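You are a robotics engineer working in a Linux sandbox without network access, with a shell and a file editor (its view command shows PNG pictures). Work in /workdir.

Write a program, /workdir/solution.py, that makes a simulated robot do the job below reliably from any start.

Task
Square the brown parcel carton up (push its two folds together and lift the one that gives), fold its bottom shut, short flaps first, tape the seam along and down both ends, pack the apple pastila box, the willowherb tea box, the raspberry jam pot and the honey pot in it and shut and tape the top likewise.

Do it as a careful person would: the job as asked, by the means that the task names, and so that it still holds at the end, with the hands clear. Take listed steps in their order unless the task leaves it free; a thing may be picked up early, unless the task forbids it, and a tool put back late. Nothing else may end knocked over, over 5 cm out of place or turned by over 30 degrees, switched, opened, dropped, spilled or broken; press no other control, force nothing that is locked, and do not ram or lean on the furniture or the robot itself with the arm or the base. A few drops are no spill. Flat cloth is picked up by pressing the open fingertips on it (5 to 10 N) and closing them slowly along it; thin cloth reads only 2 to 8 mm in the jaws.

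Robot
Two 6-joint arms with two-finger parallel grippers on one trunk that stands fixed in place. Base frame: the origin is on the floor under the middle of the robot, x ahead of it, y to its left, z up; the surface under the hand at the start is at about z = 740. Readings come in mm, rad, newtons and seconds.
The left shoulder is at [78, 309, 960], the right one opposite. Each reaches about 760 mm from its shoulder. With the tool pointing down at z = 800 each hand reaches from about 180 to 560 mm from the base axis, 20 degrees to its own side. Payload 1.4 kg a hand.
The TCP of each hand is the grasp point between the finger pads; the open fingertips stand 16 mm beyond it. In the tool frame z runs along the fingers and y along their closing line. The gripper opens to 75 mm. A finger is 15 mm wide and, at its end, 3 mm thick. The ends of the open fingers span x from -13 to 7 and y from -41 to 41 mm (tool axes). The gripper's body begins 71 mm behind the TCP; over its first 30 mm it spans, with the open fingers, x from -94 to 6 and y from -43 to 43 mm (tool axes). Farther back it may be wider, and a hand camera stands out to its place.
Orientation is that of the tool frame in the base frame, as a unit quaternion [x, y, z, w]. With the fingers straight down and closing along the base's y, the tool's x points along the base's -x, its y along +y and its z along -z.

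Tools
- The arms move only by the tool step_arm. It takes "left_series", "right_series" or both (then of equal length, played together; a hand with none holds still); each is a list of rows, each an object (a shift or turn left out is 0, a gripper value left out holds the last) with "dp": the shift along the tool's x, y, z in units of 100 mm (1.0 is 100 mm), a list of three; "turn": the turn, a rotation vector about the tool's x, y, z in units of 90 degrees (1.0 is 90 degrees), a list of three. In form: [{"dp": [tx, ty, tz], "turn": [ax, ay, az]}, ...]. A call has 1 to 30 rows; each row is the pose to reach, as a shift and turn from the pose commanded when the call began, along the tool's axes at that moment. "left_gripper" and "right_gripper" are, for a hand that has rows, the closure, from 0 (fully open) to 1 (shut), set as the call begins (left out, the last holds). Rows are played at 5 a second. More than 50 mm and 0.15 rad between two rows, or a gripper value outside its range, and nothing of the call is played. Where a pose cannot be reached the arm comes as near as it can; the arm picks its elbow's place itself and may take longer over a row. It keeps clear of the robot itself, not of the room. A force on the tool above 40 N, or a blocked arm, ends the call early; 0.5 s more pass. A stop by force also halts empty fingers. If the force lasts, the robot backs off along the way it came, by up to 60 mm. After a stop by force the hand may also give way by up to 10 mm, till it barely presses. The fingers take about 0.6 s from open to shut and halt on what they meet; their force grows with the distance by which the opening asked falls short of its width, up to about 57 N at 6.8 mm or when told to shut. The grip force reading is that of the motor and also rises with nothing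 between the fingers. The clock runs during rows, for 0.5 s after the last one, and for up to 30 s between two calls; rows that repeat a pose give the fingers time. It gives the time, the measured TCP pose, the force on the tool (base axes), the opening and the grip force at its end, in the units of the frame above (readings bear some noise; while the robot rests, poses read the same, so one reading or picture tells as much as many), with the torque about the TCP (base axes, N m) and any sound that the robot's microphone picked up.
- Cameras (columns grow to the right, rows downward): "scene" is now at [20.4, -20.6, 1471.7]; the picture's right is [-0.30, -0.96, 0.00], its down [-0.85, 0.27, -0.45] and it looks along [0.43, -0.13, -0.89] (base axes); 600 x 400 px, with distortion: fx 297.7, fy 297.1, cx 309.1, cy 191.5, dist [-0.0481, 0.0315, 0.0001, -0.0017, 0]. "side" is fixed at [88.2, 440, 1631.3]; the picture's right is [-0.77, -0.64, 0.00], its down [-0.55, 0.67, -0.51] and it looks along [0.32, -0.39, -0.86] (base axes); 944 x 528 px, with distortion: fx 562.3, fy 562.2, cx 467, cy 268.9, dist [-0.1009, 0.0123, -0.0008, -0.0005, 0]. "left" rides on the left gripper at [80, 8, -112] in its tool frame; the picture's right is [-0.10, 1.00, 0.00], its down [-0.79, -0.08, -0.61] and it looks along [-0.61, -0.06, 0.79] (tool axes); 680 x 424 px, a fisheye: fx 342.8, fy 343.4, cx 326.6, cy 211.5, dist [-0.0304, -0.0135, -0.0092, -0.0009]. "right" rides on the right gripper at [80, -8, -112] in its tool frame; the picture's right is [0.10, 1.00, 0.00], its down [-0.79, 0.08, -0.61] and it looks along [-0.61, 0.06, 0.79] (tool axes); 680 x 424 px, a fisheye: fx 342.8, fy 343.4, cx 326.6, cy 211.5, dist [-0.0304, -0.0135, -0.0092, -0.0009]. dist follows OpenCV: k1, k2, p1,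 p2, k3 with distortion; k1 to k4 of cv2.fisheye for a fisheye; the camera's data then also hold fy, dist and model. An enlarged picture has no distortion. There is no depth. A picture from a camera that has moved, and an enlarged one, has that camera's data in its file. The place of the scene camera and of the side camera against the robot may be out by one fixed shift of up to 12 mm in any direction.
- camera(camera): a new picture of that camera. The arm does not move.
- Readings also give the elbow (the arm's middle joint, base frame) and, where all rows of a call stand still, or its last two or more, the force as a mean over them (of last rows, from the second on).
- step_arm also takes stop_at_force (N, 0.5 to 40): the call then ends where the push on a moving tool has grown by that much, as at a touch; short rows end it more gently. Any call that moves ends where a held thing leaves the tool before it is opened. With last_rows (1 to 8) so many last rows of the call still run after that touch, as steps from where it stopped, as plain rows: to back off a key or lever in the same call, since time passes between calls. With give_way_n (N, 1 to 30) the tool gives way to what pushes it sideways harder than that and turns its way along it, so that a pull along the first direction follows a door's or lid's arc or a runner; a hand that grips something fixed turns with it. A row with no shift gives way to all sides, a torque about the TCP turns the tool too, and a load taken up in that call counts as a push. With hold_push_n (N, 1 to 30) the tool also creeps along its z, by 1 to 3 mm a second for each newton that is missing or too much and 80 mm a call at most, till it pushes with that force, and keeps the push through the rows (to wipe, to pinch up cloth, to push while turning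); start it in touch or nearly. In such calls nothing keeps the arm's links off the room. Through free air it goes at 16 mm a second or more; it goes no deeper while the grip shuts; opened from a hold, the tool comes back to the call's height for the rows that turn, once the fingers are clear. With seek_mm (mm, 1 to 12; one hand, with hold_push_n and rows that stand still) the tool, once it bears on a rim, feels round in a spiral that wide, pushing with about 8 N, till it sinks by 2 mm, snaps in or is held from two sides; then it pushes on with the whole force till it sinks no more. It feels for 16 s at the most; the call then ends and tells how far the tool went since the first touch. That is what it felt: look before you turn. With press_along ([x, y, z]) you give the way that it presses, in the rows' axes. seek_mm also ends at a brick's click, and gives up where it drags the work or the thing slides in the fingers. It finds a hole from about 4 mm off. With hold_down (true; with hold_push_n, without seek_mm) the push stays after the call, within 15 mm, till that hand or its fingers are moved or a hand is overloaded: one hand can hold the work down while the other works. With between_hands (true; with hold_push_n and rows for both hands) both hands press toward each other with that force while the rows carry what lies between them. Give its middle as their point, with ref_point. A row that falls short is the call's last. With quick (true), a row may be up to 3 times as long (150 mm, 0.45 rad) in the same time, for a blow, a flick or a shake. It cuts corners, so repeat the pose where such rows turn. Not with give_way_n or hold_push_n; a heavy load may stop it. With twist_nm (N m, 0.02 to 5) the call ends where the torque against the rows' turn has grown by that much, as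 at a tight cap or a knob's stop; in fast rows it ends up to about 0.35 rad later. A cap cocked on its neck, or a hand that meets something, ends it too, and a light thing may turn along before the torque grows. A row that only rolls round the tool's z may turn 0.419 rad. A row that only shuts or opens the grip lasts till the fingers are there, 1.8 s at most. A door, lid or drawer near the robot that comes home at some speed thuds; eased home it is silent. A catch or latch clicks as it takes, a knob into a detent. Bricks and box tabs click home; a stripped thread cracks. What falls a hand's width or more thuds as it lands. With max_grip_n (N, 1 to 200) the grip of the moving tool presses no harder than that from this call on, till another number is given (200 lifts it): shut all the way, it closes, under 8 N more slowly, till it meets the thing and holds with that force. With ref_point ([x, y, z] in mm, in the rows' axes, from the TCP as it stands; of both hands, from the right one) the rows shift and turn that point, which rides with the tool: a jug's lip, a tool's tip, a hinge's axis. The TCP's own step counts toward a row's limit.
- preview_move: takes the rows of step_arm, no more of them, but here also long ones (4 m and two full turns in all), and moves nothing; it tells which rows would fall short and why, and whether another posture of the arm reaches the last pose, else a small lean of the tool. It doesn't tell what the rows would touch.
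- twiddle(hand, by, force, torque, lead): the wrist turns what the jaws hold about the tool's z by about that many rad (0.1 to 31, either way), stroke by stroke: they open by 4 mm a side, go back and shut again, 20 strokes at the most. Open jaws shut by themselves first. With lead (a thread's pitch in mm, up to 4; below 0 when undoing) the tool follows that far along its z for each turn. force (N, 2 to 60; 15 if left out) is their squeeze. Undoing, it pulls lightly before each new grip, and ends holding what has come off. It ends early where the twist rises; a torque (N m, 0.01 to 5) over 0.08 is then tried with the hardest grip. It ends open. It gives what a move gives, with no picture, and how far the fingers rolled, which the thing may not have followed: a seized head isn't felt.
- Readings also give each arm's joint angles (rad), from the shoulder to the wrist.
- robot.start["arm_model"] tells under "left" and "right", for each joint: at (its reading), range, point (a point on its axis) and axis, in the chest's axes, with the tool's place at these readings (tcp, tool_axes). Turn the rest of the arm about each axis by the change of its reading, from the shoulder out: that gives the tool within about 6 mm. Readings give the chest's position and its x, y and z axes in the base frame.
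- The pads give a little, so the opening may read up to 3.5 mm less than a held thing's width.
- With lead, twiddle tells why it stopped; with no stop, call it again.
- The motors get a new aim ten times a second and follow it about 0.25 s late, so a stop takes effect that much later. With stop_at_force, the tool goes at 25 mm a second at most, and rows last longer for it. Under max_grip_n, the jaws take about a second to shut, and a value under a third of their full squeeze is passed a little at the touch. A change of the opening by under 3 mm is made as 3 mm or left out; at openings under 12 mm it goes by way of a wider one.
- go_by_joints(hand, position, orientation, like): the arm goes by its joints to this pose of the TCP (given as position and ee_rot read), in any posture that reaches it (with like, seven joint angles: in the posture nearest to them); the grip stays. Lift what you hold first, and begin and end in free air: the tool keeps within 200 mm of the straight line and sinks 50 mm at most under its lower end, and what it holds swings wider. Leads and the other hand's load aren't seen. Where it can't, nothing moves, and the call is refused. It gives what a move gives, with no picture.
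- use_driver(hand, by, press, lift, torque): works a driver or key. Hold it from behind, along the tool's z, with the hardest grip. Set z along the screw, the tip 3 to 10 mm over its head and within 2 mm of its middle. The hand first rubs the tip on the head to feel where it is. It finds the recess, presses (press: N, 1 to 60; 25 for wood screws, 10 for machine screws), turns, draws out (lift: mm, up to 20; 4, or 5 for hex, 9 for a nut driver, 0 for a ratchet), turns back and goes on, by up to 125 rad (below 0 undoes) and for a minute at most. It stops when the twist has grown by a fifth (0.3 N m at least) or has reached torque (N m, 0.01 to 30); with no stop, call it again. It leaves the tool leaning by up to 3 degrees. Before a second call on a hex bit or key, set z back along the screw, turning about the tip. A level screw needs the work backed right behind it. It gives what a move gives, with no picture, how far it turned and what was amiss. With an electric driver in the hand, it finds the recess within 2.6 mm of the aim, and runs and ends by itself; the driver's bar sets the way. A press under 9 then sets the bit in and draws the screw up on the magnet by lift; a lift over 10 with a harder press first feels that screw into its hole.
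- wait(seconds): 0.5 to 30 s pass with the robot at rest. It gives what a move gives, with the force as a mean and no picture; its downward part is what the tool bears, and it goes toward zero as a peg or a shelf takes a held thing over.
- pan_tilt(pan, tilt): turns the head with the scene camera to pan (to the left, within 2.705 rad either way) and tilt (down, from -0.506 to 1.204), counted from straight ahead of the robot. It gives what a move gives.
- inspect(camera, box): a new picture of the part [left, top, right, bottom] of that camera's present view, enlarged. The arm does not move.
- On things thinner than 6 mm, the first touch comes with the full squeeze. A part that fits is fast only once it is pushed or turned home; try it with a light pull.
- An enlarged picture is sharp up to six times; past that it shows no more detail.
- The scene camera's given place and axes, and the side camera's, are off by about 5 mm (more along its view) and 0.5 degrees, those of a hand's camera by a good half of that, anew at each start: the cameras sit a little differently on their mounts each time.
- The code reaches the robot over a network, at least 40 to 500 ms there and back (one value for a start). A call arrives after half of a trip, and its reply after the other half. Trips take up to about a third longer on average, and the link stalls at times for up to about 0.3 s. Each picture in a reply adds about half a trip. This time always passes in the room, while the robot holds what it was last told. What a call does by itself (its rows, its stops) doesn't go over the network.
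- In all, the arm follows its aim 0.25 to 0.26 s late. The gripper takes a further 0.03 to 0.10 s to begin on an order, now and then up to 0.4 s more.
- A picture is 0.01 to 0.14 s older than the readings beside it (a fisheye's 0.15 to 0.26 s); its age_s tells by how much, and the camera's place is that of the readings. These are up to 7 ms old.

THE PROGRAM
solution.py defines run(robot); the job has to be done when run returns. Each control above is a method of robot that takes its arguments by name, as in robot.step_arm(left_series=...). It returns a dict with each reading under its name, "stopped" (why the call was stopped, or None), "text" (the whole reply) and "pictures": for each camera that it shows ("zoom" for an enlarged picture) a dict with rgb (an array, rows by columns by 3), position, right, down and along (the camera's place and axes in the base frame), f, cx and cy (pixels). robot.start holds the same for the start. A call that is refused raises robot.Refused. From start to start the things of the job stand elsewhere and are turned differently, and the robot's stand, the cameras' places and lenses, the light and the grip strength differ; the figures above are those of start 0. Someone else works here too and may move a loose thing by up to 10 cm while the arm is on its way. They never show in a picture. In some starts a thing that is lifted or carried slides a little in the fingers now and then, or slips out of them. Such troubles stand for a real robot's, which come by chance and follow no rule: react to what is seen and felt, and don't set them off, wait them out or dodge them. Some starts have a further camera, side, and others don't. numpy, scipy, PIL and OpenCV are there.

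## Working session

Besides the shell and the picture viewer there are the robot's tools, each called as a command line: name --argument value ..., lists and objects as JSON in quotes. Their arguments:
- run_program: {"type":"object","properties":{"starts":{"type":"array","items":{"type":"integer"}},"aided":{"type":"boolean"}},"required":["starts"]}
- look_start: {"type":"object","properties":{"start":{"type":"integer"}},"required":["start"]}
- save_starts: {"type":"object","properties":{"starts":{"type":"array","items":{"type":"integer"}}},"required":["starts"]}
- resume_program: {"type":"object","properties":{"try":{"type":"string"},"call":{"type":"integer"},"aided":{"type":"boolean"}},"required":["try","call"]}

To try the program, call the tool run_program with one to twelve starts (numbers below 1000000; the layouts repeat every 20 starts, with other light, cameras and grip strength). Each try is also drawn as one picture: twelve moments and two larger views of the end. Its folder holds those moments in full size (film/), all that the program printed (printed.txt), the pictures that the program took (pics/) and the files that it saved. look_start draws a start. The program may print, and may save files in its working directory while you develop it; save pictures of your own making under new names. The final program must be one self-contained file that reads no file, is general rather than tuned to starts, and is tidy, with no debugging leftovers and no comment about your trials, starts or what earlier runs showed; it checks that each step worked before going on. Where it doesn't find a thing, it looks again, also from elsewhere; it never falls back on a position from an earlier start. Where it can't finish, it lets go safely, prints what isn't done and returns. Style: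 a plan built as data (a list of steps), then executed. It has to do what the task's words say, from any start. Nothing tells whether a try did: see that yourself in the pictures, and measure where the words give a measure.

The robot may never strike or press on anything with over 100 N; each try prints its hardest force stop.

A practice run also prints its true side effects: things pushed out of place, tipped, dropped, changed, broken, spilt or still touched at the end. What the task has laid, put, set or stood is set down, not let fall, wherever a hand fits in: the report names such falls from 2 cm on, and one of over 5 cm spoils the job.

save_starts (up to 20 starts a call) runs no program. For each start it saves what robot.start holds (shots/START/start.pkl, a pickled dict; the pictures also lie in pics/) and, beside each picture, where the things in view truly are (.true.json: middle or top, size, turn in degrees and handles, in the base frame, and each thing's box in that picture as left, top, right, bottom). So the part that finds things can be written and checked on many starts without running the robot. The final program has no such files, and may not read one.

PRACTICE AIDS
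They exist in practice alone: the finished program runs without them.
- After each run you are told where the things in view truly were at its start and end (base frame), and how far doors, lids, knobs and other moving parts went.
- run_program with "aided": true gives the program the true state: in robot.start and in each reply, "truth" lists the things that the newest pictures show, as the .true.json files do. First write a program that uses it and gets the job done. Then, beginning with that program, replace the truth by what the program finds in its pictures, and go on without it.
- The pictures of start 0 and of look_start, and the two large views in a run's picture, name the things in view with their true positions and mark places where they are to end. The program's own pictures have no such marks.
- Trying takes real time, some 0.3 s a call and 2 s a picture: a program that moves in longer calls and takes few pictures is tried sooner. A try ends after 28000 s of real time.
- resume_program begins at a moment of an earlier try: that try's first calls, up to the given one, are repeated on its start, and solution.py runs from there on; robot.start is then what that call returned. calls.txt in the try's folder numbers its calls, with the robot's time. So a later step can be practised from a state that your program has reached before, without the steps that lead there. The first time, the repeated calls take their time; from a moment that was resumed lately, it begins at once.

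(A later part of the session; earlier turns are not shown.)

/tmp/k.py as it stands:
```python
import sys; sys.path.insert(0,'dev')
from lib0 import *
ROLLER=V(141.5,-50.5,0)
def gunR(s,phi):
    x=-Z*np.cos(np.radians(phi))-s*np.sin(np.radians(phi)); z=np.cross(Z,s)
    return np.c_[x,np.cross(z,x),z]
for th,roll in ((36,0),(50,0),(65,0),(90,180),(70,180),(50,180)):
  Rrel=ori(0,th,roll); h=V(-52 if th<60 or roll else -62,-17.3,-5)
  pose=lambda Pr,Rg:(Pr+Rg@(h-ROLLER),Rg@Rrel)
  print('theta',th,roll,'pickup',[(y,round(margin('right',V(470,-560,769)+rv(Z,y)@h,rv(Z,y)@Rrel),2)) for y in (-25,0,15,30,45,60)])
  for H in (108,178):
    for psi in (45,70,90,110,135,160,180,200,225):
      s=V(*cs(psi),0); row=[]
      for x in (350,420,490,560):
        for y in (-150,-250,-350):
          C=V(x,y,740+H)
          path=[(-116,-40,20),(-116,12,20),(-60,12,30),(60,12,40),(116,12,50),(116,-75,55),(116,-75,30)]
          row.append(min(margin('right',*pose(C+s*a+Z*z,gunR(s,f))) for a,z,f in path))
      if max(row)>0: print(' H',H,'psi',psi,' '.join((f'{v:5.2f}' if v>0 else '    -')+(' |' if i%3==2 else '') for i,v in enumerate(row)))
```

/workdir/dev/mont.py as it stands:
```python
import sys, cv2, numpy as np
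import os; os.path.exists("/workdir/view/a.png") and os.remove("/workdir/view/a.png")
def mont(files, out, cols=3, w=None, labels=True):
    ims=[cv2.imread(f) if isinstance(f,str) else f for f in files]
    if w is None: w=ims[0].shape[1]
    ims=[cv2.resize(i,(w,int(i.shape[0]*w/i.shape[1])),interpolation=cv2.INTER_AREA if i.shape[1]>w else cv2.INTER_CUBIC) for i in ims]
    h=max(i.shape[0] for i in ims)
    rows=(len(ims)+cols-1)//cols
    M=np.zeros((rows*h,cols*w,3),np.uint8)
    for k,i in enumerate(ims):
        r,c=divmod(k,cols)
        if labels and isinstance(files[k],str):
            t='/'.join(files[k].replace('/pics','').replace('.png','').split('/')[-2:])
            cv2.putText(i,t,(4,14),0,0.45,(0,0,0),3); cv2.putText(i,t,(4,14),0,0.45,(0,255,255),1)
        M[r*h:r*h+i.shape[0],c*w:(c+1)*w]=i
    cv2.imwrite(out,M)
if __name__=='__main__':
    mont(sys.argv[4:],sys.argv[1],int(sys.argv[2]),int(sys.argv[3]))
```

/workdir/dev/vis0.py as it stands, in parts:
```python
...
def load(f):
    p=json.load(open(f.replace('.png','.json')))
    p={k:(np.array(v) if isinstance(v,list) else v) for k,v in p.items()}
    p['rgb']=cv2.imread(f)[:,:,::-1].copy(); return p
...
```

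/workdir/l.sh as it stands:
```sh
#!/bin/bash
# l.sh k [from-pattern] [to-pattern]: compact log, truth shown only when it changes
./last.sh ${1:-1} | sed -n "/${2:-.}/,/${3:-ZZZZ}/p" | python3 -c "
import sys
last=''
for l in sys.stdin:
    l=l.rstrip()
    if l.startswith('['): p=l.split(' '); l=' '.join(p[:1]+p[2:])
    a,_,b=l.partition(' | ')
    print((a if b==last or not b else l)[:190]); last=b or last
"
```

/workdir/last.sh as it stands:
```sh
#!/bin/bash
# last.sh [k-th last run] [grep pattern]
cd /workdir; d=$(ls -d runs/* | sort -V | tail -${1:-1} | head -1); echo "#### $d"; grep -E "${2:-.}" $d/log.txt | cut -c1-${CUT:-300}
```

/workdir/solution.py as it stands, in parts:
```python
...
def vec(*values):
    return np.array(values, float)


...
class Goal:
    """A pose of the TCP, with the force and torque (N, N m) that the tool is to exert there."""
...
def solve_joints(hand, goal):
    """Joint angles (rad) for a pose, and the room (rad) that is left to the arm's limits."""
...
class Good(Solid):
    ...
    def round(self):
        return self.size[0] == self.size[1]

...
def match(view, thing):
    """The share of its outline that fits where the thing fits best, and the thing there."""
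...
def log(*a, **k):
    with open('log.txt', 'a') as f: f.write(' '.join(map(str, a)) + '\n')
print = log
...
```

```bash
cd /workdir; for s in 4 5 6 9; do grep -A14 CRASH runs/072_start$s/log.txt | tail -6 | cut -c1-160; done; ./l.sh 6 "=== 22" "TROUBLE" | cut -c1-150; ./l.sh 3 "=== 22" "TROUBLE" | cut -c1-150;  ./l.sh 5 "=== 31" "TROUBLE" | cut -c1-150; ./l.sh 2 "=== 31" "TROUBLE" | cut -c1-150; ./l.sh 4 "=== 46" "TROUBLE" | cut -c1-150; ./l.sh 1 "=== 43" "TROUBLE" | cut -c1-150
```

```text
                                             ^^^^^^^^^^^^^^^^^^^^^^^
  File "solution.py", line 440, in other_states
    return states + [replace(self, end_up="", flaps=FOLDS[0])] * (max(self.flaps) < 25)
                    ~~~~~~~~~~~~~~~~~~~~~~~~~~~~~~~~~~~~~~~~~~~^~~~~~~~~~~~~~~~~~~~~~~~
TypeError: can't multiply sequence by non-int of type 'numpy.bool'

                                             ^^^^^^^^^^^^^^^^^^^^^^^
  File "solution.py", line 440, in other_states
    return states + [replace(self, end_up="", flaps=FOLDS[0])] * (max(self.flaps) < 25)
                    ~~~~~~~~~~~~~~~~~~~~~~~~~~~~~~~~~~~~~~~~~~~^~~~~~~~~~~~~~~~~~~~~~~~
TypeError: can't multiply sequence by non-int of type 'numpy.bool'

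                                             ^^^^^^^^^^^^^^^^^^^^^^^
  File "solution.py", line 440, in other_states
    return states + [replace(self, end_up="", flaps=FOLDS[0])] * (max(self.flaps) < 25)
                    ~~~~~~~~~~~~~~~~~~~~~~~~~~~~~~~~~~~~~~~~~~~^~~~~~~~~~~~~~~~~~~~~~~~
TypeError: can't multiply sequence by non-int of type 'numpy.bool'

                                             ^^^^^^^^^^^^^^^^^^^^^^^
  File "solution.py", line 440, in other_states
    return states + [replace(self, end_up="", flaps=FOLDS[0])] * (max(self.flaps) < 25)
                    ~~~~~~~~~~~~~~~~~~~~~~~~~~~~~~~~~~~~~~~~~~~^~~~~~~~~~~~~~~~~~~~~~~~
TypeError: can't multiply sequence by non-int of type 'numpy.bool'

=== 22 @236 pick_good t=524 cpu=11
[237] L(281,484,965) e(-2,3,1) F(-2,-1,-1) o30 | c(383,-87,792) y22 t90
[238] see apple pastila box (500,104,14) err(0,-4,0) 0.9/0.25 0.9/0.81
[239] L(495,108,874) e(-6,4,3) F(0,0,0) o68
[240] see apple pastila box (501,104,14) err(1,-4,0) 0.7/0.85
[241] L(494,108,824) e(-7,4,13) F(-5,2,3) o68
[242] L(490,110,825) e(-10,6,14) F(-2,-1,7) o68
[243] L(488,112,821) e(-13,7,55) F(-7,0,21) o68
TROUBLE pack the apple pastila box: the left hand is held up
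=== 22 @229 pick_good t=481 cpu=11
[230] L(283,481,962) e(1,-1,-2) F(-2,-2,-1) o30 | c(386,-83,792) y23 t90
[231] see apple pastila box (508,92,4) err(-1,-5,0) 1.0/0.08 0.8/0.81
[232] L(504,96,873) e(-5,4,2) F(-4,2,-1) o69
[233] see apple pastila box (509,93,4) err(0,-4,0) 0.7/0.76 0.6/0.06
[234] L(503,96,816) e(-6,3,5) F(-3,2,-2) o69
[235] L(497,99,799) e(-11,7,-12) F(-3,2,1) o69
[236] L(495,100,761) e(-14,7,-5) F(-3,2,1) o69
TROUBLE pack the apple pastila box: the left hand is held up
=== 31 @290 pick_good t=612 cpu=13
[291] L(281,483,966) e(-2,2,2) F(2,2,1) o62 | c(383,-88,792) y20 t90
[292] see willowherb tea box NONE 0.9/0.00 0.1/0.00
[293] see willowherb tea box (609,90,-17) err(0,-5,0) 1.0/0.00 1.0/1.00
[294] L(610,91,904) e(-2,2,4) F(-5,2,-1) o75
[295] see willowherb tea box (609,90,-17) err(0,-5,0) 0.6/0.91
[296] L(609,89,845) e(-2,0,5) F(0,1,1) o75
[297] L(611,88,840) e(-1,0,0) F(-5,3,0) o75
[298] L(613,88,792) e(1,-1,-3) F(4,-2,0) o75
[299] L(614,86,791) e(2,-2,-3) F(0,0,3) o53
[300] L(606,90,820) e(-6,2,-79) F(0,0,-1) o48 | c(383,-88,792) y20 t90 stopped in row 3 (left hand): the held thing left the tool; the commanded pose 
TROUBLE pack the willowherb tea box: a move was stopped (stopped in row 3 (left hand): the held thing left the tool; the commanded pose is now the mea
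=== 31 @283 pick_good t=588 cpu=13
[284] L(282,482,962) e(-1,0,-2) F(2,1,1) o62 | c(382,-87,792) y22 t90
[285] see willowherb tea box (588,122,2) err(1,-5,0) 1.0/0.00 0.3/1.00
[286] L(590,120,902) e(-1,-1,3) F(1,1,0) o75
[287] see willowherb tea box (589,123,4) err(2,-4,2) 0.7/0.90
[288] L(591,119,841) e(0,-3,1) F(-3,1,0) o75
[289] L(594,121,842) e(3,-1,2) F(3,-1,1) o75
[290] L(589,122,794) e(-2,0,-1) F(-2,1,0) o75
[291] L(591,121,791) e(0,-1,-3) F(2,-1,3) o50
[292] L(587,123,831) e(-5,1,-69) F(-1,0,0) o46 | c(382,-87,792) y22 t90 stopped in row 4 (left hand): the held thing left the tool; the commanded pose
TROUBLE pack the willowherb tea box: a move was stopped (stopped in row 4 (left hand): the held thing left the tool; the commanded pose is now the mea
=== 46 @412 return_gun t=888 cpu=15
[413] L(282,481,965) e(0,0,1) F(1,1,0) o0 R(191,-571,975) e(0,1,0) F(0,0,-2) o62 | c(502,-200,792) y0 t90
[414] see tape gun (420,-620,39) err(0,-1,1) 1.0/0.72 1.0/0.72
[415] R(368,-684,834) e(-1,0,1) F(-3,2,0) o62
[416] see tape gun (457,-625,101) err(37,-6,-27) 0.7/0.55 0.7/0.57
   !! reach right (457,-710,835) q(-41,48,78,30,93,-118) -0.02
[417] R(480,-707,823) e(-15,1,-13) F(2,-2,-1) o62
[418] see tape gun (438,-281,147) err(18,338,19) 0.6/0.47 0.5/0.48
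   !! reach right (501,-667,850) q(-35,41,96,7,94,-136) -0.33
[419] R(510,-330,827) e(-13,-20,-9) F(1,-2,2) o62 | c(491,-166,792) y-6 t90
[420] see tape gun NONE 0.7/0.31 1.0/0.26
[421] see tape gun NONE 0.7/0.33 1.0/0.28
   !! reach right (511,-329,852) q(1,20,126,3,92,-140) -0.41
[422] R(212,-574,963) e(21,-1,-12) F(0,2,-1) o62
[423] R(192,-570,973) e(1,2,-1) F(0,1,-2) o62
[424] see tape gun (480,-582,181) err(60,37,-37) 1.0/0.36 1.0/0.59
   !! reach right (505,-582,892) q(-36,55,44,77,90,121) -0.07
[425] R(550,-537,835) e(-6,24,2) F(-1,0,-1) o62
[426] see tape gun NONE 0.4/0.41 0.4/0.42
[427] see tape gun (480,-583,181) err(60,36,-37) 0.4/0.47 0.7/0.26
   !! reach right (557,-562,829) q(-30,67,35,75,90,149) -0.56
[428] R(566,-545,783) e(5,20,10) F(1,0,2) o62
   !! reach right (560,-564,789) q(-30,70,39,69,90,149) -0.56
[429] R(549,-537,765) e(-12,27,-8) F(-4,2,0) o62
TROUBLE put the tape gun back: the right hand is held up
=== 43 @392 tape_left_end t=816 cpu=16
[393] R(472,116,907) e(0,0,4) F(-1,-3,-3) o22 | c(504,-200,792) y-4 t90
[394] R(471,115,883) e(0,0,5) F(-2,-4,-1) o22
[395] R(471,115,880) e(0,1,2) F(0,2,-4) o22
[396] L(500,180,1097) e(0,0,-3) F(0,1,-2) o0
[397] L(421,-176,919) e(-1,0,1) F(-4,3,-1) o0
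[398] L(420,-156,854) e(-3,5,5) F(0,1,15) o0 | c(504,-200,792) y-4 t90 left hand out of reach, approached as far as the arm can: row 9 (row 9: the arm
[399] R(472,114,879) e(2,10,2) F(0,1,-5) o22 | c(504,-200,792) y-4 t90 right hand out of reach, approached as far as the arm can: row 1 (row 1: the ar
[400] R(472,114,879) e(1,-1,1) F(0,1,-4) o22 | c(504,-200,792) y-4 t90 right hand out of reach, approached as far as the arm can: row 1 (row 1: the ar
[401] R(473,118,830) e(1,3,-2) F(-1,-3,-2) o22 | c(504,-200,792) y-4 t90
[402] R(468,142,837) e(-4,19,4) F(-1,-4,-2) o22
[403] L(499,181,1102) e(-1,1,2) F(1,-2,-1) o0
[405] L(282,481,963) e(0,0,-1) F(0,0,0) o0
[406] R(467,-40,1076) e(5,11,-9) F(3,2,-4) o22 | c(504,-200,792) y-4 t90 heard: snap
[407] R(473,-374,1086) e(30,7,-20) F(0,1,-4) o22 | c(504,-200,792) y-4 t90
TROUBLE shut and tape the top: the right hand is held up
```

```bash
cd /workdir
cat dev/h1.py | head -30; cat dev/k.py | head; python3 - <<'E'
import pickle,glob,runpy,numpy as np,re
from scipy.spatial.transform import Rotation as Rot
S=runpy.run_path('solution.py'); globals().update(S)
rows=[]
for d in glob.glob('runs/07[12]*'):
    C={c['n']:c for c in pickle.load(open(d+'/calls.pkl','rb'))}
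    for l in open(d+'/log.txt'):
        m=re.match(r'\[(\d+)\] approach:\d+ L\S+ e(\S+)',l)
        if m and int(m[1])<300:
            c=C[int(m[1])]; g=Goal(vec(*c['left_position']),Rot.from_quat(c['left_ee_rot']).as_matrix()); q,r=solve_joints('left',g); e=np.array(eval(m[2]))
            if r<0.25: rows.append((round(r,2),round(np.degrees(q[2])),round(np.degrees(q[3])),round(e[0]*np.cos(q[0])+e[1]*np.sin(q[0]))))
import builtins; builtins.print([tuple(map(float,r)) for r in sorted(rows)][:45])
E
python3 dev/mont.py view/a.png 4 340 runs/072_start6/v41[46]_zoom.png runs/072_start6/v424_zoom.png $(for s in 072_start4 072_start5 072_start7 072_start8 072_start9; do n=$(grep -m1 "see tape gun" runs/$s/log.txt | tr -d '[]' | cut -d' ' -f1); echo runs/$s/v$(printf %03d $n)_zoom.png; done); grep -h "see tape gun" runs/072*/log.txt | awk '{printf "%s %s; ", $7,$8}' | sed 's/err//g'
```

```text
exec(open('/workdir/dev/k.py').read())
class J: pass
job=J(); job.gun_grasp=Goal(HANDLE_NECK, heading(180, 90))
def cmd(h,g):
    q=joints(h,g); return pose_of(h,q+jacobian(h,q).T@g.wrench/STIFFNESS)
def rs(g,gun=True):
    A=sph('right',g,22); Rg=g.R@job.gun_grasp.R.T
    return A+(L['gunsph'](g.p+Rg@(ROLLER-job.gun_grasp.p),Rg) if gun else [])
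CARDS=[(np.array([700+(z-740)*.3,y,z]),10,'card') for y in range(-175,260,30) for z in range(760,1050,30)]
import sys, json, glob, numpy as np
L={}; exec(open('/workdir/dev/lib0.py').read()+open('/workdir/dev/clear.py').read(),L)
exec(''.join(open(f'/workdir/src/{f}.py').read() for f in ('a_arms','b_things','c_see','d_job')))
np.set_printoptions(precision=1,suppress=True,linewidth=200)
GOODS=[]
for n in range(20):
    T={t['name']:t for f in glob.glob(f'/workdir/shots/{n}/pics/*.true.json') for t in json.load(open(f))['things']}
    for k in ('apple pastila box','willowherb tea box','raspberry jam pot','honey pot'):
        t=T[k]; R=turn(Z,t['yaw']); a,b,c=t['size']; f=.7 if a==b else 1
        GOODS+=[(np.array(t['centre'])+R@np.array([i*(a/2-10)*f,j*(b/2-10)*f,c/2-10]),12,k[:5]) for i in(-1,0,1) for j in(-1,1)]
[(-0.02, 32.0, 84.0, 0.0), (-0.01, 32.0, 85.0, -6.0), (-0.01, 32.0, 87.0, 14.0), (0.02, 35.0, 84.0, -7.0), (0.04, 37.0, 66.0, -1.0), (0.04, 37.0, 84.0, -2.0), (0.05, 38.0, 65.0, -2.0), (0.05, 48.0, 84.0, 1.0), (0.06, 39.0, 80.0, 0.0), (0.07, 40.0, 58.0, 0.0), (0.07, 49.0, 83.0, -1.0), (0.07, 51.0, 83.0, -2.0), (0.09, 42.0, 80.0, -1.0), (0.09, 53.0, 82.0, -3.0), (0.11, 55.0, 81.0, -2.0), (0.12, 56.0, 80.0, -1.0), (0.12, 63.0, 80.0, 0.0), (0.13, 45.0, 60.0, 0.0), (0.13, 45.0, 75.0, -2.0), (0.14, 46.0, 56.0, -3.0), (0.14, 46.0, 62.0, 3.0), (0.15, 49.0, 79.0, -1.0), (0.18, 49.0, 52.0, 0.0), (0.18, 49.0, 61.0, -1.0), (0.18, 49.0, 74.0, 0.0), (0.19, 51.0, 76.0, 1.0), (0.19, 67.0, 76.0, -1.0), (0.2, 51.0, 68.0, 1.0), (0.23, 52.0, 56.0, 0.0), (0.24, 53.0, 57.0, -4.0), (0.24, 72.0, 73.0, -2.0)]
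(3,-6,1) 1.0/0.86; (1,-6,1) 0.6/0.92; (1,-6,1) 1.0/0.68; (1,-6,2) 1.0/0.65; (1,-5,2) 0.8/0.64; (0,-4,0) 1.0/0.49; (-1,-6,0) 0.7/0.91; (-2,-4,1) 1.0/0.71; (-2,-4,1) 1.0/0.69; (-1,-4,2) 0.8/0.64; (0,-1,0) 1.0/0.74; (0,-3,1) 0.6/0.82; (1,-2,2) 1.0/0.70; (0,-2,2) 1.0/0.73; (1,-1,2) 0.8/0.70; (1,-1,1) 1.0/0.74; (1,-1,2) 0.8/0.71; (0,-1,1) 1.0/0.72; (37,-6,-27) 0.7/0.55; (18,338,19) 0.6/0.47; 0.7/0.31 1.0/0.26; 0.7/0.33 1.0/0.28; (60,37,-37) 1.0/0.36; 0.4/0.41 0.4/0.42; (60,36,-37) 0.4/0.47; (2,-7,1) 1.0/0.78; (0,-8,1) 0.6/0.90; (0,-7,1) 1.0/0.74; (0,-7,1) 1.0/0.72; (0,-7,2) 0.8/0.65; (0,-2,1) 1.0/0.69; (-2,-4,0) 0.6/0.73; (-3,-3,1) 1.0/0.72; (-2,-3,1) 1.0/0.72; (-2,-2,2) 0.8/0.72; (3,-4,2) 1.0/0.74; (2,-5,3) 0.6/0.70; (3,-4,1) 1.0/0.73; (2,-4,1) 1.0/0.73; (3,-4,2) 0.8/0.67; (3,-4,1) 1.0/0.73; (3,-4,2) 0.9/0.69; 
```

View /workdir/view/a.png

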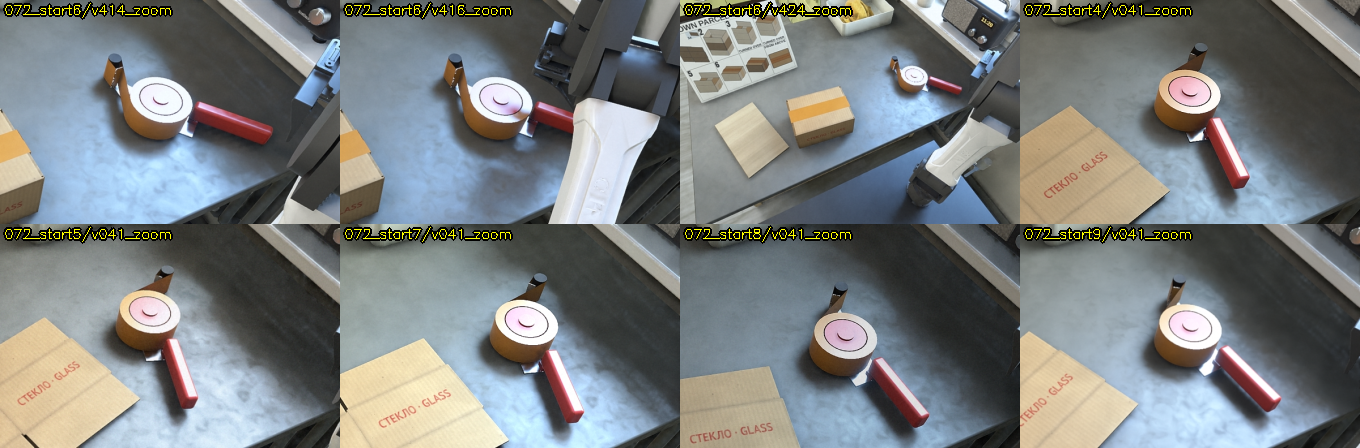

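```bash
cd /workdir && wc -l src/*.py && cat mk.sh sum.sh l.sh
```

```text
  348 src/a_arms.py
  179 src/b_things.py
  262 src/c_see.py
  769 src/d_job.py
   93 src/z_dev.py
 1651 total
#!/bin/bash
# mk.sh eyes(truth|see) stop [run step] ; extra patch file in $EXTRA
cd /workdir; cat src/a_arms.py src/b_things.py src/c_$1.py src/d_job.py src/z_dev.py $EXTRA > solution.py
if [ -n "$3" ]; then echo "RESUME=('$3',$4)" >> solution.py; grep -h -m1 "=== $4 " runs/$3*/log.txt; ls -d runs/$3*; else echo "RESUME=None" >> solution.py; fi
echo "STOP=${2:-99}" >> solution.py; python3 -m py_compile solution.py
#!/bin/bash
# sum.sh RUN [n]: outcome of each start, with n lines before each trouble
cd /workdir; for d in $(ls -d runs/$1* | sort -V); do echo "## $d $(grep -E 'ALL DONE|GAVE UP|CRASH' $d/log.txt)"; grep -E -B${2:-0} "TROUBLE" $d/log.txt | grep -v '^--' | cut -c1-200; done
#!/bin/bash
# l.sh k [from-pattern] [to-pattern]: compact log, truth shown only when it changes
./last.sh ${1:-1} | sed -n "/${2:-.}/,/${3:-ZZZZ}/p" | python3 -c "
import sys
last=''
for l in sys.stdin:
    l=l.rstrip()
    if l.startswith('['): p=l.split(' '); l=' '.join(p[:1]+p[2:])
    a,_,b=l.partition(' | ')
    print((a if b==last or not b else l)[:190]); last=b or last
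"
```

```bash
cd /workdir && cat src/a_arms.py
```

```text
"""Make up a parcel carton with two arms, pack four goods in it and tape it shut.

Lengths are in mm, angles in degrees and forces in newtons, all in the base frame, unless a
name says otherwise. The job is the list PLAN at the end of the file; run() executes it.
"""
import re
from contextlib import suppress
from dataclasses import dataclass, field, replace
from functools import partial

import cv2
import numpy as np
from scipy import ndimage, signal
from scipy.spatial.transform import Rotation

TABLE = 740.0
X, Y, Z = np.eye(3)
HANDS = ("left", "right")


class Trouble(Exception):
    """A step did not come out as it should."""


def check(condition, complaint):
    if not condition:
        raise Trouble(complaint)


# ---------------------------------------------------------------- geometry


def vec(*values):
    return np.array(values, float)


def unit(v):
    return v / np.linalg.norm(v)


def cos_sin(angle):
    return np.cos(np.radians(angle)), np.sin(np.radians(angle))


def wrap(angle, period=360):
    return (angle + period / 2) % period - period / 2


def turn(axis, angle):
    return cv2.Rodrigues(unit(axis) * np.radians(angle))[0]


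def rotvec(R):
    return Rotation.from_matrix(R).as_rotvec()


def heading(yaw, pitch, roll=0):
    """Tool axes for fingers that head along yaw, are pitched down and rolled about themselves."""
    return turn(Z, yaw) @ turn(Y, pitch + 90) @ turn(Z, roll)


@dataclass
class Place:
    """An upright frame on the table: x away from the robot, y to its left when yaw is 0."""
    x: float
    y: float
    yaw: float = 0.0

    @property
    def R(self):
        return turn(Z, self.yaw)

    def at(self, x=0.0, y=0.0, z=0.0):
        return vec(self.x, self.y, TABLE) + self.R @ vec(x, y, z)

    def local(self, point):
        return self.R.T @ (point - self.at())

    def moved(self, x, y, yaw=0.0):
        return Place(self.x + x, self.y + y, self.yaw + yaw)

    def near(self, other, distance, angle):
        return (np.hypot(self.x - other.x, self.y - other.y) < distance
                and abs(wrap(self.yaw - other.yaw)) < angle)


# ---------------------------------------------------------------- arms

SHOULDER = {"left": vec(60, 300, 960), "right": vec(60, -300, 960)}
UPPER_ARM, FOREARM, FOREARM_BEND = 264.0, np.hypot(245, 60), np.arctan2(60, 245)
WRIST_TO_TCP = vec(44, 0, 166.3)
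JOINT_LOW = vec(-2.57, -1.52, 0.05, -1.52, 0.05, -2.04)
JOINT_HIGH = vec(2.57, 2.04, 3.04, 1.52, 3.09, 2.04)
STIFFNESS = vec(80, 80, 80, 10, 10, 10)               # N m per rad
FRICTION = vec(0.3, 0.85, 0.85, 0.09, 0.07, 0.05)     # N m
FINGERTIP = vec(0, 0, 16)


@dataclass
class Goal:
    """A pose of the TCP, with the force and torque (N, N m) that the tool is to exert there."""
    p: np.ndarray
    R: np.ndarray
    wrench: np.ndarray = field(default_factory=lambda: np.zeros(6))

    @property
    def tip(self):
        return self.p + self.R @ FINGERTIP

    @property
    def slack(self):
        return Goal(self.p, self.R)

    @property
    def inverse(self):
        return Goal(-self.R.T @ self.p, self.R.T)

    def __matmul__(self, other):
        return Goal(self.p + self.R @ other.p, self.R @ other.R)

    def pushing(self, force, at=None):
        lever = ((self.tip if at is None else at) - self.p) / 1000
        return Goal(self.p, self.R, self.wrench + np.r_[force, np.cross(lever, force)])

    def shifted(self, shift):
        return Goal(self.p + shift, self.R, self.wrench)

    def toward(self, other, share):
        R = self.R @ Rotation.from_rotvec(rotvec(self.R.T @ other.R) * share).as_matrix()
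        return Goal(self.p + (other.p - self.p) * share, R,
                    self.wrench + (other.wrench - self.wrench) * share)

    def rows_to(self, other, step):
        """How many rows the way to the other pose takes, as a real number."""
        return max(np.linalg.norm(other.p - self.p) / step,
                   np.linalg.norm(rotvec(self.R.T @ other.R)) / 0.14)


def tip_at(point, R, spot=FINGERTIP):
    """The goal that puts a spot of the tool on a point."""
    return Goal(point - R @ spot, R)


def small_motion(values, about=0 * Z):
    """A shift (three values) and a turn (three more) about a point, as a pose."""
    R = cv2.Rodrigues(np.radians(values[3:]))[0]
    return Goal(about + values[:3] - R @ about, R)


def solve_joints(hand, goal):
    """Joint angles (rad) for a pose, and the room (rad) that is left to the arm's limits."""
    wrist = goal.p - goal.R @ WRIST_TO_TCP - SHOULDER[hand]
    azimuth = np.arctan2(wrist[1], wrist[0])
    out = vec(np.cos(azimuth), np.sin(azimuth), 0)
    fingers = goal.R[:, 2]
    pitch = np.arctan2(-fingers[2], fingers @ out)
    yaw = np.arccos(np.clip(fingers[1] * out[0] - fingers[0] * out[1], -1, 1))
    unrolled = -np.cos(pitch) * Z - np.sin(pitch) * out
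    roll = np.arctan2(-unrolled @ goal.R[:, 1], unrolled @ goal.R[:, 0])
    ahead, up = wrist @ out - 20 - 74 * np.cos(pitch), wrist[2] + 74 * np.sin(pitch)
    slack = 510 - np.hypot(ahead, up)
    span = np.clip(510 - slack, 60, 510)
    rise = np.arctan2(up, ahead) + np.arccos(
        (UPPER_ARM ** 2 + span ** 2 - FOREARM ** 2) / (2 * UPPER_ARM * span))
    droop = FOREARM_BEND - np.arctan2(up - UPPER_ARM * np.sin(rise), ahead - UPPER_ARM * np.cos(rise))
    q = vec(azimuth, np.pi / 2 - rise, droop + rise, pitch - droop, yaw, roll)
    return q, min((q - JOINT_LOW).min(), (JOINT_HIGH - q).min(), slack / 100)


def joints(hand, goal):
    return solve_joints(hand, goal)[0]


def room(hand, goal):
    return solve_joints(hand, goal)[1]


def pose_of(hand, q):
    out = vec(np.cos(q[0]), np.sin(q[0]), 0)
    droop = q[1] + q[2] - np.pi / 2
    pitch = droop + q[3]
    ahead = 20 + UPPER_ARM * np.sin(q[1]) + FOREARM * np.cos(FOREARM_BEND - droop) + 74 * np.cos(pitch)
    up = UPPER_ARM * np.cos(q[1]) + FOREARM * np.sin(FOREARM_BEND - droop) - 74 * np.sin(pitch)
    azimuth, pitch, yaw, roll = np.degrees([q[0], pitch, q[4], q[5]])
    R = heading(azimuth, pitch) @ turn(X, yaw - 90) @ turn(Z, roll)
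    return Goal(SHOULDER[hand] + out * ahead + Z * up + R @ WRIST_TO_TCP, R)


def jacobian(hand, q):
    here, columns = pose_of(hand, q), []
    for nudge in 1e-5 * np.eye(6):
        there = pose_of(hand, q + nudge)
        spin = there.R @ here.R.T
        columns.append(np.r_[(there.p - here.p) / 1000, spin[2, 1], spin[0, 2], spin[1, 0]] / 1e-5)
    return np.array(columns).T


class Skew:
    """How an arm truly stands: it droops, and the zeros of its joints and its base are off. The
    values are the six zeros, then the shift and turn of a hand that points down ahead of its base."""

    def __init__(self, hand, values=np.zeros(12)):
        ahead = Goal(SHOULDER[hand] + vec(300, 0, -100), heading(0, 90))
        self.hand, self.zeros, self.base = hand, values[:6], small_motion(np.zeros(6))
        self.base = small_motion(values[6:], ahead.p) @ Goal(ahead.p - self.true(ahead).p, np.eye(3))

    def offsets(self, q):
        pitch = q[1:4].sum() - np.pi / 2
        droop = vec(0, 0.45 * np.sin(q[1]), 0, 0.85 * np.cos(pitch), 0.43 * np.sin(pitch) * np.cos(q[4]), 0)
        return np.radians(self.zeros + droop)

    def true(self, read):
        q = joints(self.hand, read)
        return self.base @ pose_of(self.hand, q + self.offsets(q))

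    def motor_angles(self, true):
        q = joints(self.hand, self.base.inverse @ true)
        return q - self.offsets(q)


class Arms:
    """Moves the soft arms. Each command leads its goal by what the joints give under the
    wanted push and under their own friction, and by a trim that takes out what is left."""

    def __init__(self, robot):
        self.robot, self.reading = robot, robot.start
        self.skew = {hand: Skew(hand) for hand in HANDS}
        self.goal = {hand: self.read_pose(hand) for hand in HANDS}
        self.command = dict(self.goal)
        self.drag = {hand: np.zeros(6) for hand in HANDS}
        self.trim = {hand: np.zeros(6) for hand in HANDS}
        self.adrift = dict.fromkeys(HANDS, False)

    def pose(self, hand):
        return self.skew[hand].true(self.read_pose(hand))

    def read_pose(self, hand):
        return Goal(vec(*self.reading[hand + "_position"]),
                    Rotation.from_quat(self.reading[hand + "_ee_rot"]).as_matrix())

    def opening(self, hand):
        return self.reading[hand + "_opening"]

    def wait(self, seconds):
        self.reading = self.robot.wait(seconds=seconds)

    def miss(self, hand):
        return np.linalg.norm(self.goal[hand].tip - self.pose(hand).tip)

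    def move(self, left=None, right=None, within=32, **options):
        """Go straight through the goals of each hand, both in step, and end that near the last."""
        ways = {hand: way if isinstance(way, list) else [way]
                for hand, way in zip(HANDS, (left, right)) if way is not None}
        self.follow(dict(ways), **options)
        self.check_arrival({hand: way[-1] for hand, way in ways.items()}, within)

    def check_arrival(self, ends, within):
        check(not self.reading["stopped"], f"a move was stopped ({self.reading['stopped']})")
        for hand, end in ends.items():
            check(np.linalg.norm(end.tip - self.pose(hand).tip) < within, f"the {hand} hand is held up")

    def follow(self, ways, step=40, jaws=None, hold=0, **options):
        """Play the rows for these ways. False if that ended early."""
        for hand in jaws or {}:
            ways.setdefault(hand, [self.goal[hand]])
        rows = []
        for leg in range(max(map(len, ways.values()))):
            begin = dict(self.goal)
            end = {hand: way[min(leg, len(way) - 1)] for hand, way in ways.items()}
            count = int(max(begin[hand].rows_to(end[hand], step) for hand in ways)) + 1
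            for k in range(1, count + 1):
                last = rows[-1] if rows else self.command
                row = {hand: self.lead(hand, begin[hand].toward(end[hand], k / count)) for hand in ways}
                parts = int(max(last[hand].rows_to(row[hand], min(step + 15, 49)) for hand in ways)) + 1
                rows += [{hand: last[hand].toward(row[hand], j / parts) for hand in ways}
                         for j in range(1, parts + 1)]
        rows += rows[-1:] * hold
        for hand, opening in (jaws or {}).items():
            options[hand + "_gripper"] = 1 - opening / 75
        return all(self.play(rows[first:first + 30], options) for first in range(0, len(rows), 30))

    def lead(self, hand, goal):
        """Take this goal as the hand's next one and give the command for it."""
        q = joints(hand, goal)
        self.drag[hand] = np.clip(self.drag[hand] + (q - joints(hand, self.goal[hand])) / 0.004, -1, 1)
        self.goal[hand] = goal
        torque = FRICTION * self.drag[hand]
        if goal.wrench.any():
            torque = torque + jacobian(hand, q).T @ goal.wrench
        q = self.skew[hand].motor_angles(goal) + torque / STIFFNESS + self.trim[hand]
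        return pose_of(hand, np.clip(q, JOINT_LOW, JOINT_HIGH))

    def play(self, rows, options):
        series = {}
        for hand in rows[0]:
            begin = self.command[hand]
            series[hand + "_series"] = [
                {"dp": (begin.R.T @ (row[hand].p - begin.p) / 100).tolist(),
                 "turn": (rotvec(begin.R.T @ row[hand].R) / (np.pi / 2)).tolist()} for row in rows]
        self.reading = self.robot.step_arm(**series, **options)
        stopped, short = self.reading["stopped"], re.search(r"out of reach\D*(\d+)", self.reading["text"])
        self.command.update(rows[min(int(short[1]), len(rows)) - 1 if short else -1])
        if not stopped and not short:
            return True
        for hand in rows[0]:
            self.goal[hand], self.drag[hand], self.trim[hand] = self.pose(hand), np.zeros(6), np.zeros(6)
            self.adrift[hand] = not stopped
            if stopped:
                self.command[hand] = self.read_pose(hand)
        return False

    def anchor(self, hand):
        """After a row that fell short the command is known only roughly: set it outright."""
        pose = self.read_pose(hand)
        with suppress(self.robot.Refused):
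            self.reading = self.robot.go_by_joints(
                hand=hand, position=self.reading[hand + "_position"], orientation=self.reading[hand + "_ee_rot"],
                like=self.reading[hand + "_joint angles"])
            self.command[hand], self.adrift[hand] = pose, False

    def swing(self, left=None, right=None, **options):
        """Go through free air by the joints."""
        ends = {hand: goal for hand, goal in zip(HANDS, (left, right)) if goal is not None}
        for _ in range(2):
            for hand in filter(self.adrift.get, ends):
                self.anchor(hand)
            spans = {hand: (joints(hand, self.goal[hand]), joints(hand, end)) for hand, end in ends.items()}
            count = int(max(np.abs(b - a).max() for a, b in spans.values()) / 0.35) + 1
            ways = {}
            for hand, (a, b) in spans.items():
                self.trim[hand] = np.zeros(6)
                ways[hand] = [replace(pose_of(hand, a + (b - a) * share),
                                      wrench=self.goal[hand].toward(ends[hand], share).wrench)
                              for share in np.arange(1, count + 1) / count]
            if self.follow(ways, **options) or self.reading["stopped"]:
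                break
        self.check_arrival(ends, 40)

    def reach(self, left=None, right=None, **options):
        """Move, then take out what the hands have fallen short by."""
        self.move(left, right, within=45, **options)
        off = {hand: self.goal[hand] for hand, way in zip(HANDS, (left, right))
               if way is not None and self.miss(hand) > 2.5}
        for hand, goal in off.items():
            lag = joints(hand, goal) - joints(hand, self.pose(hand))
            self.trim[hand] = np.clip(self.trim[hand] + 0.8 * lag, -0.06, 0.06)
        if off:
            self.move(**off, within=20)
```

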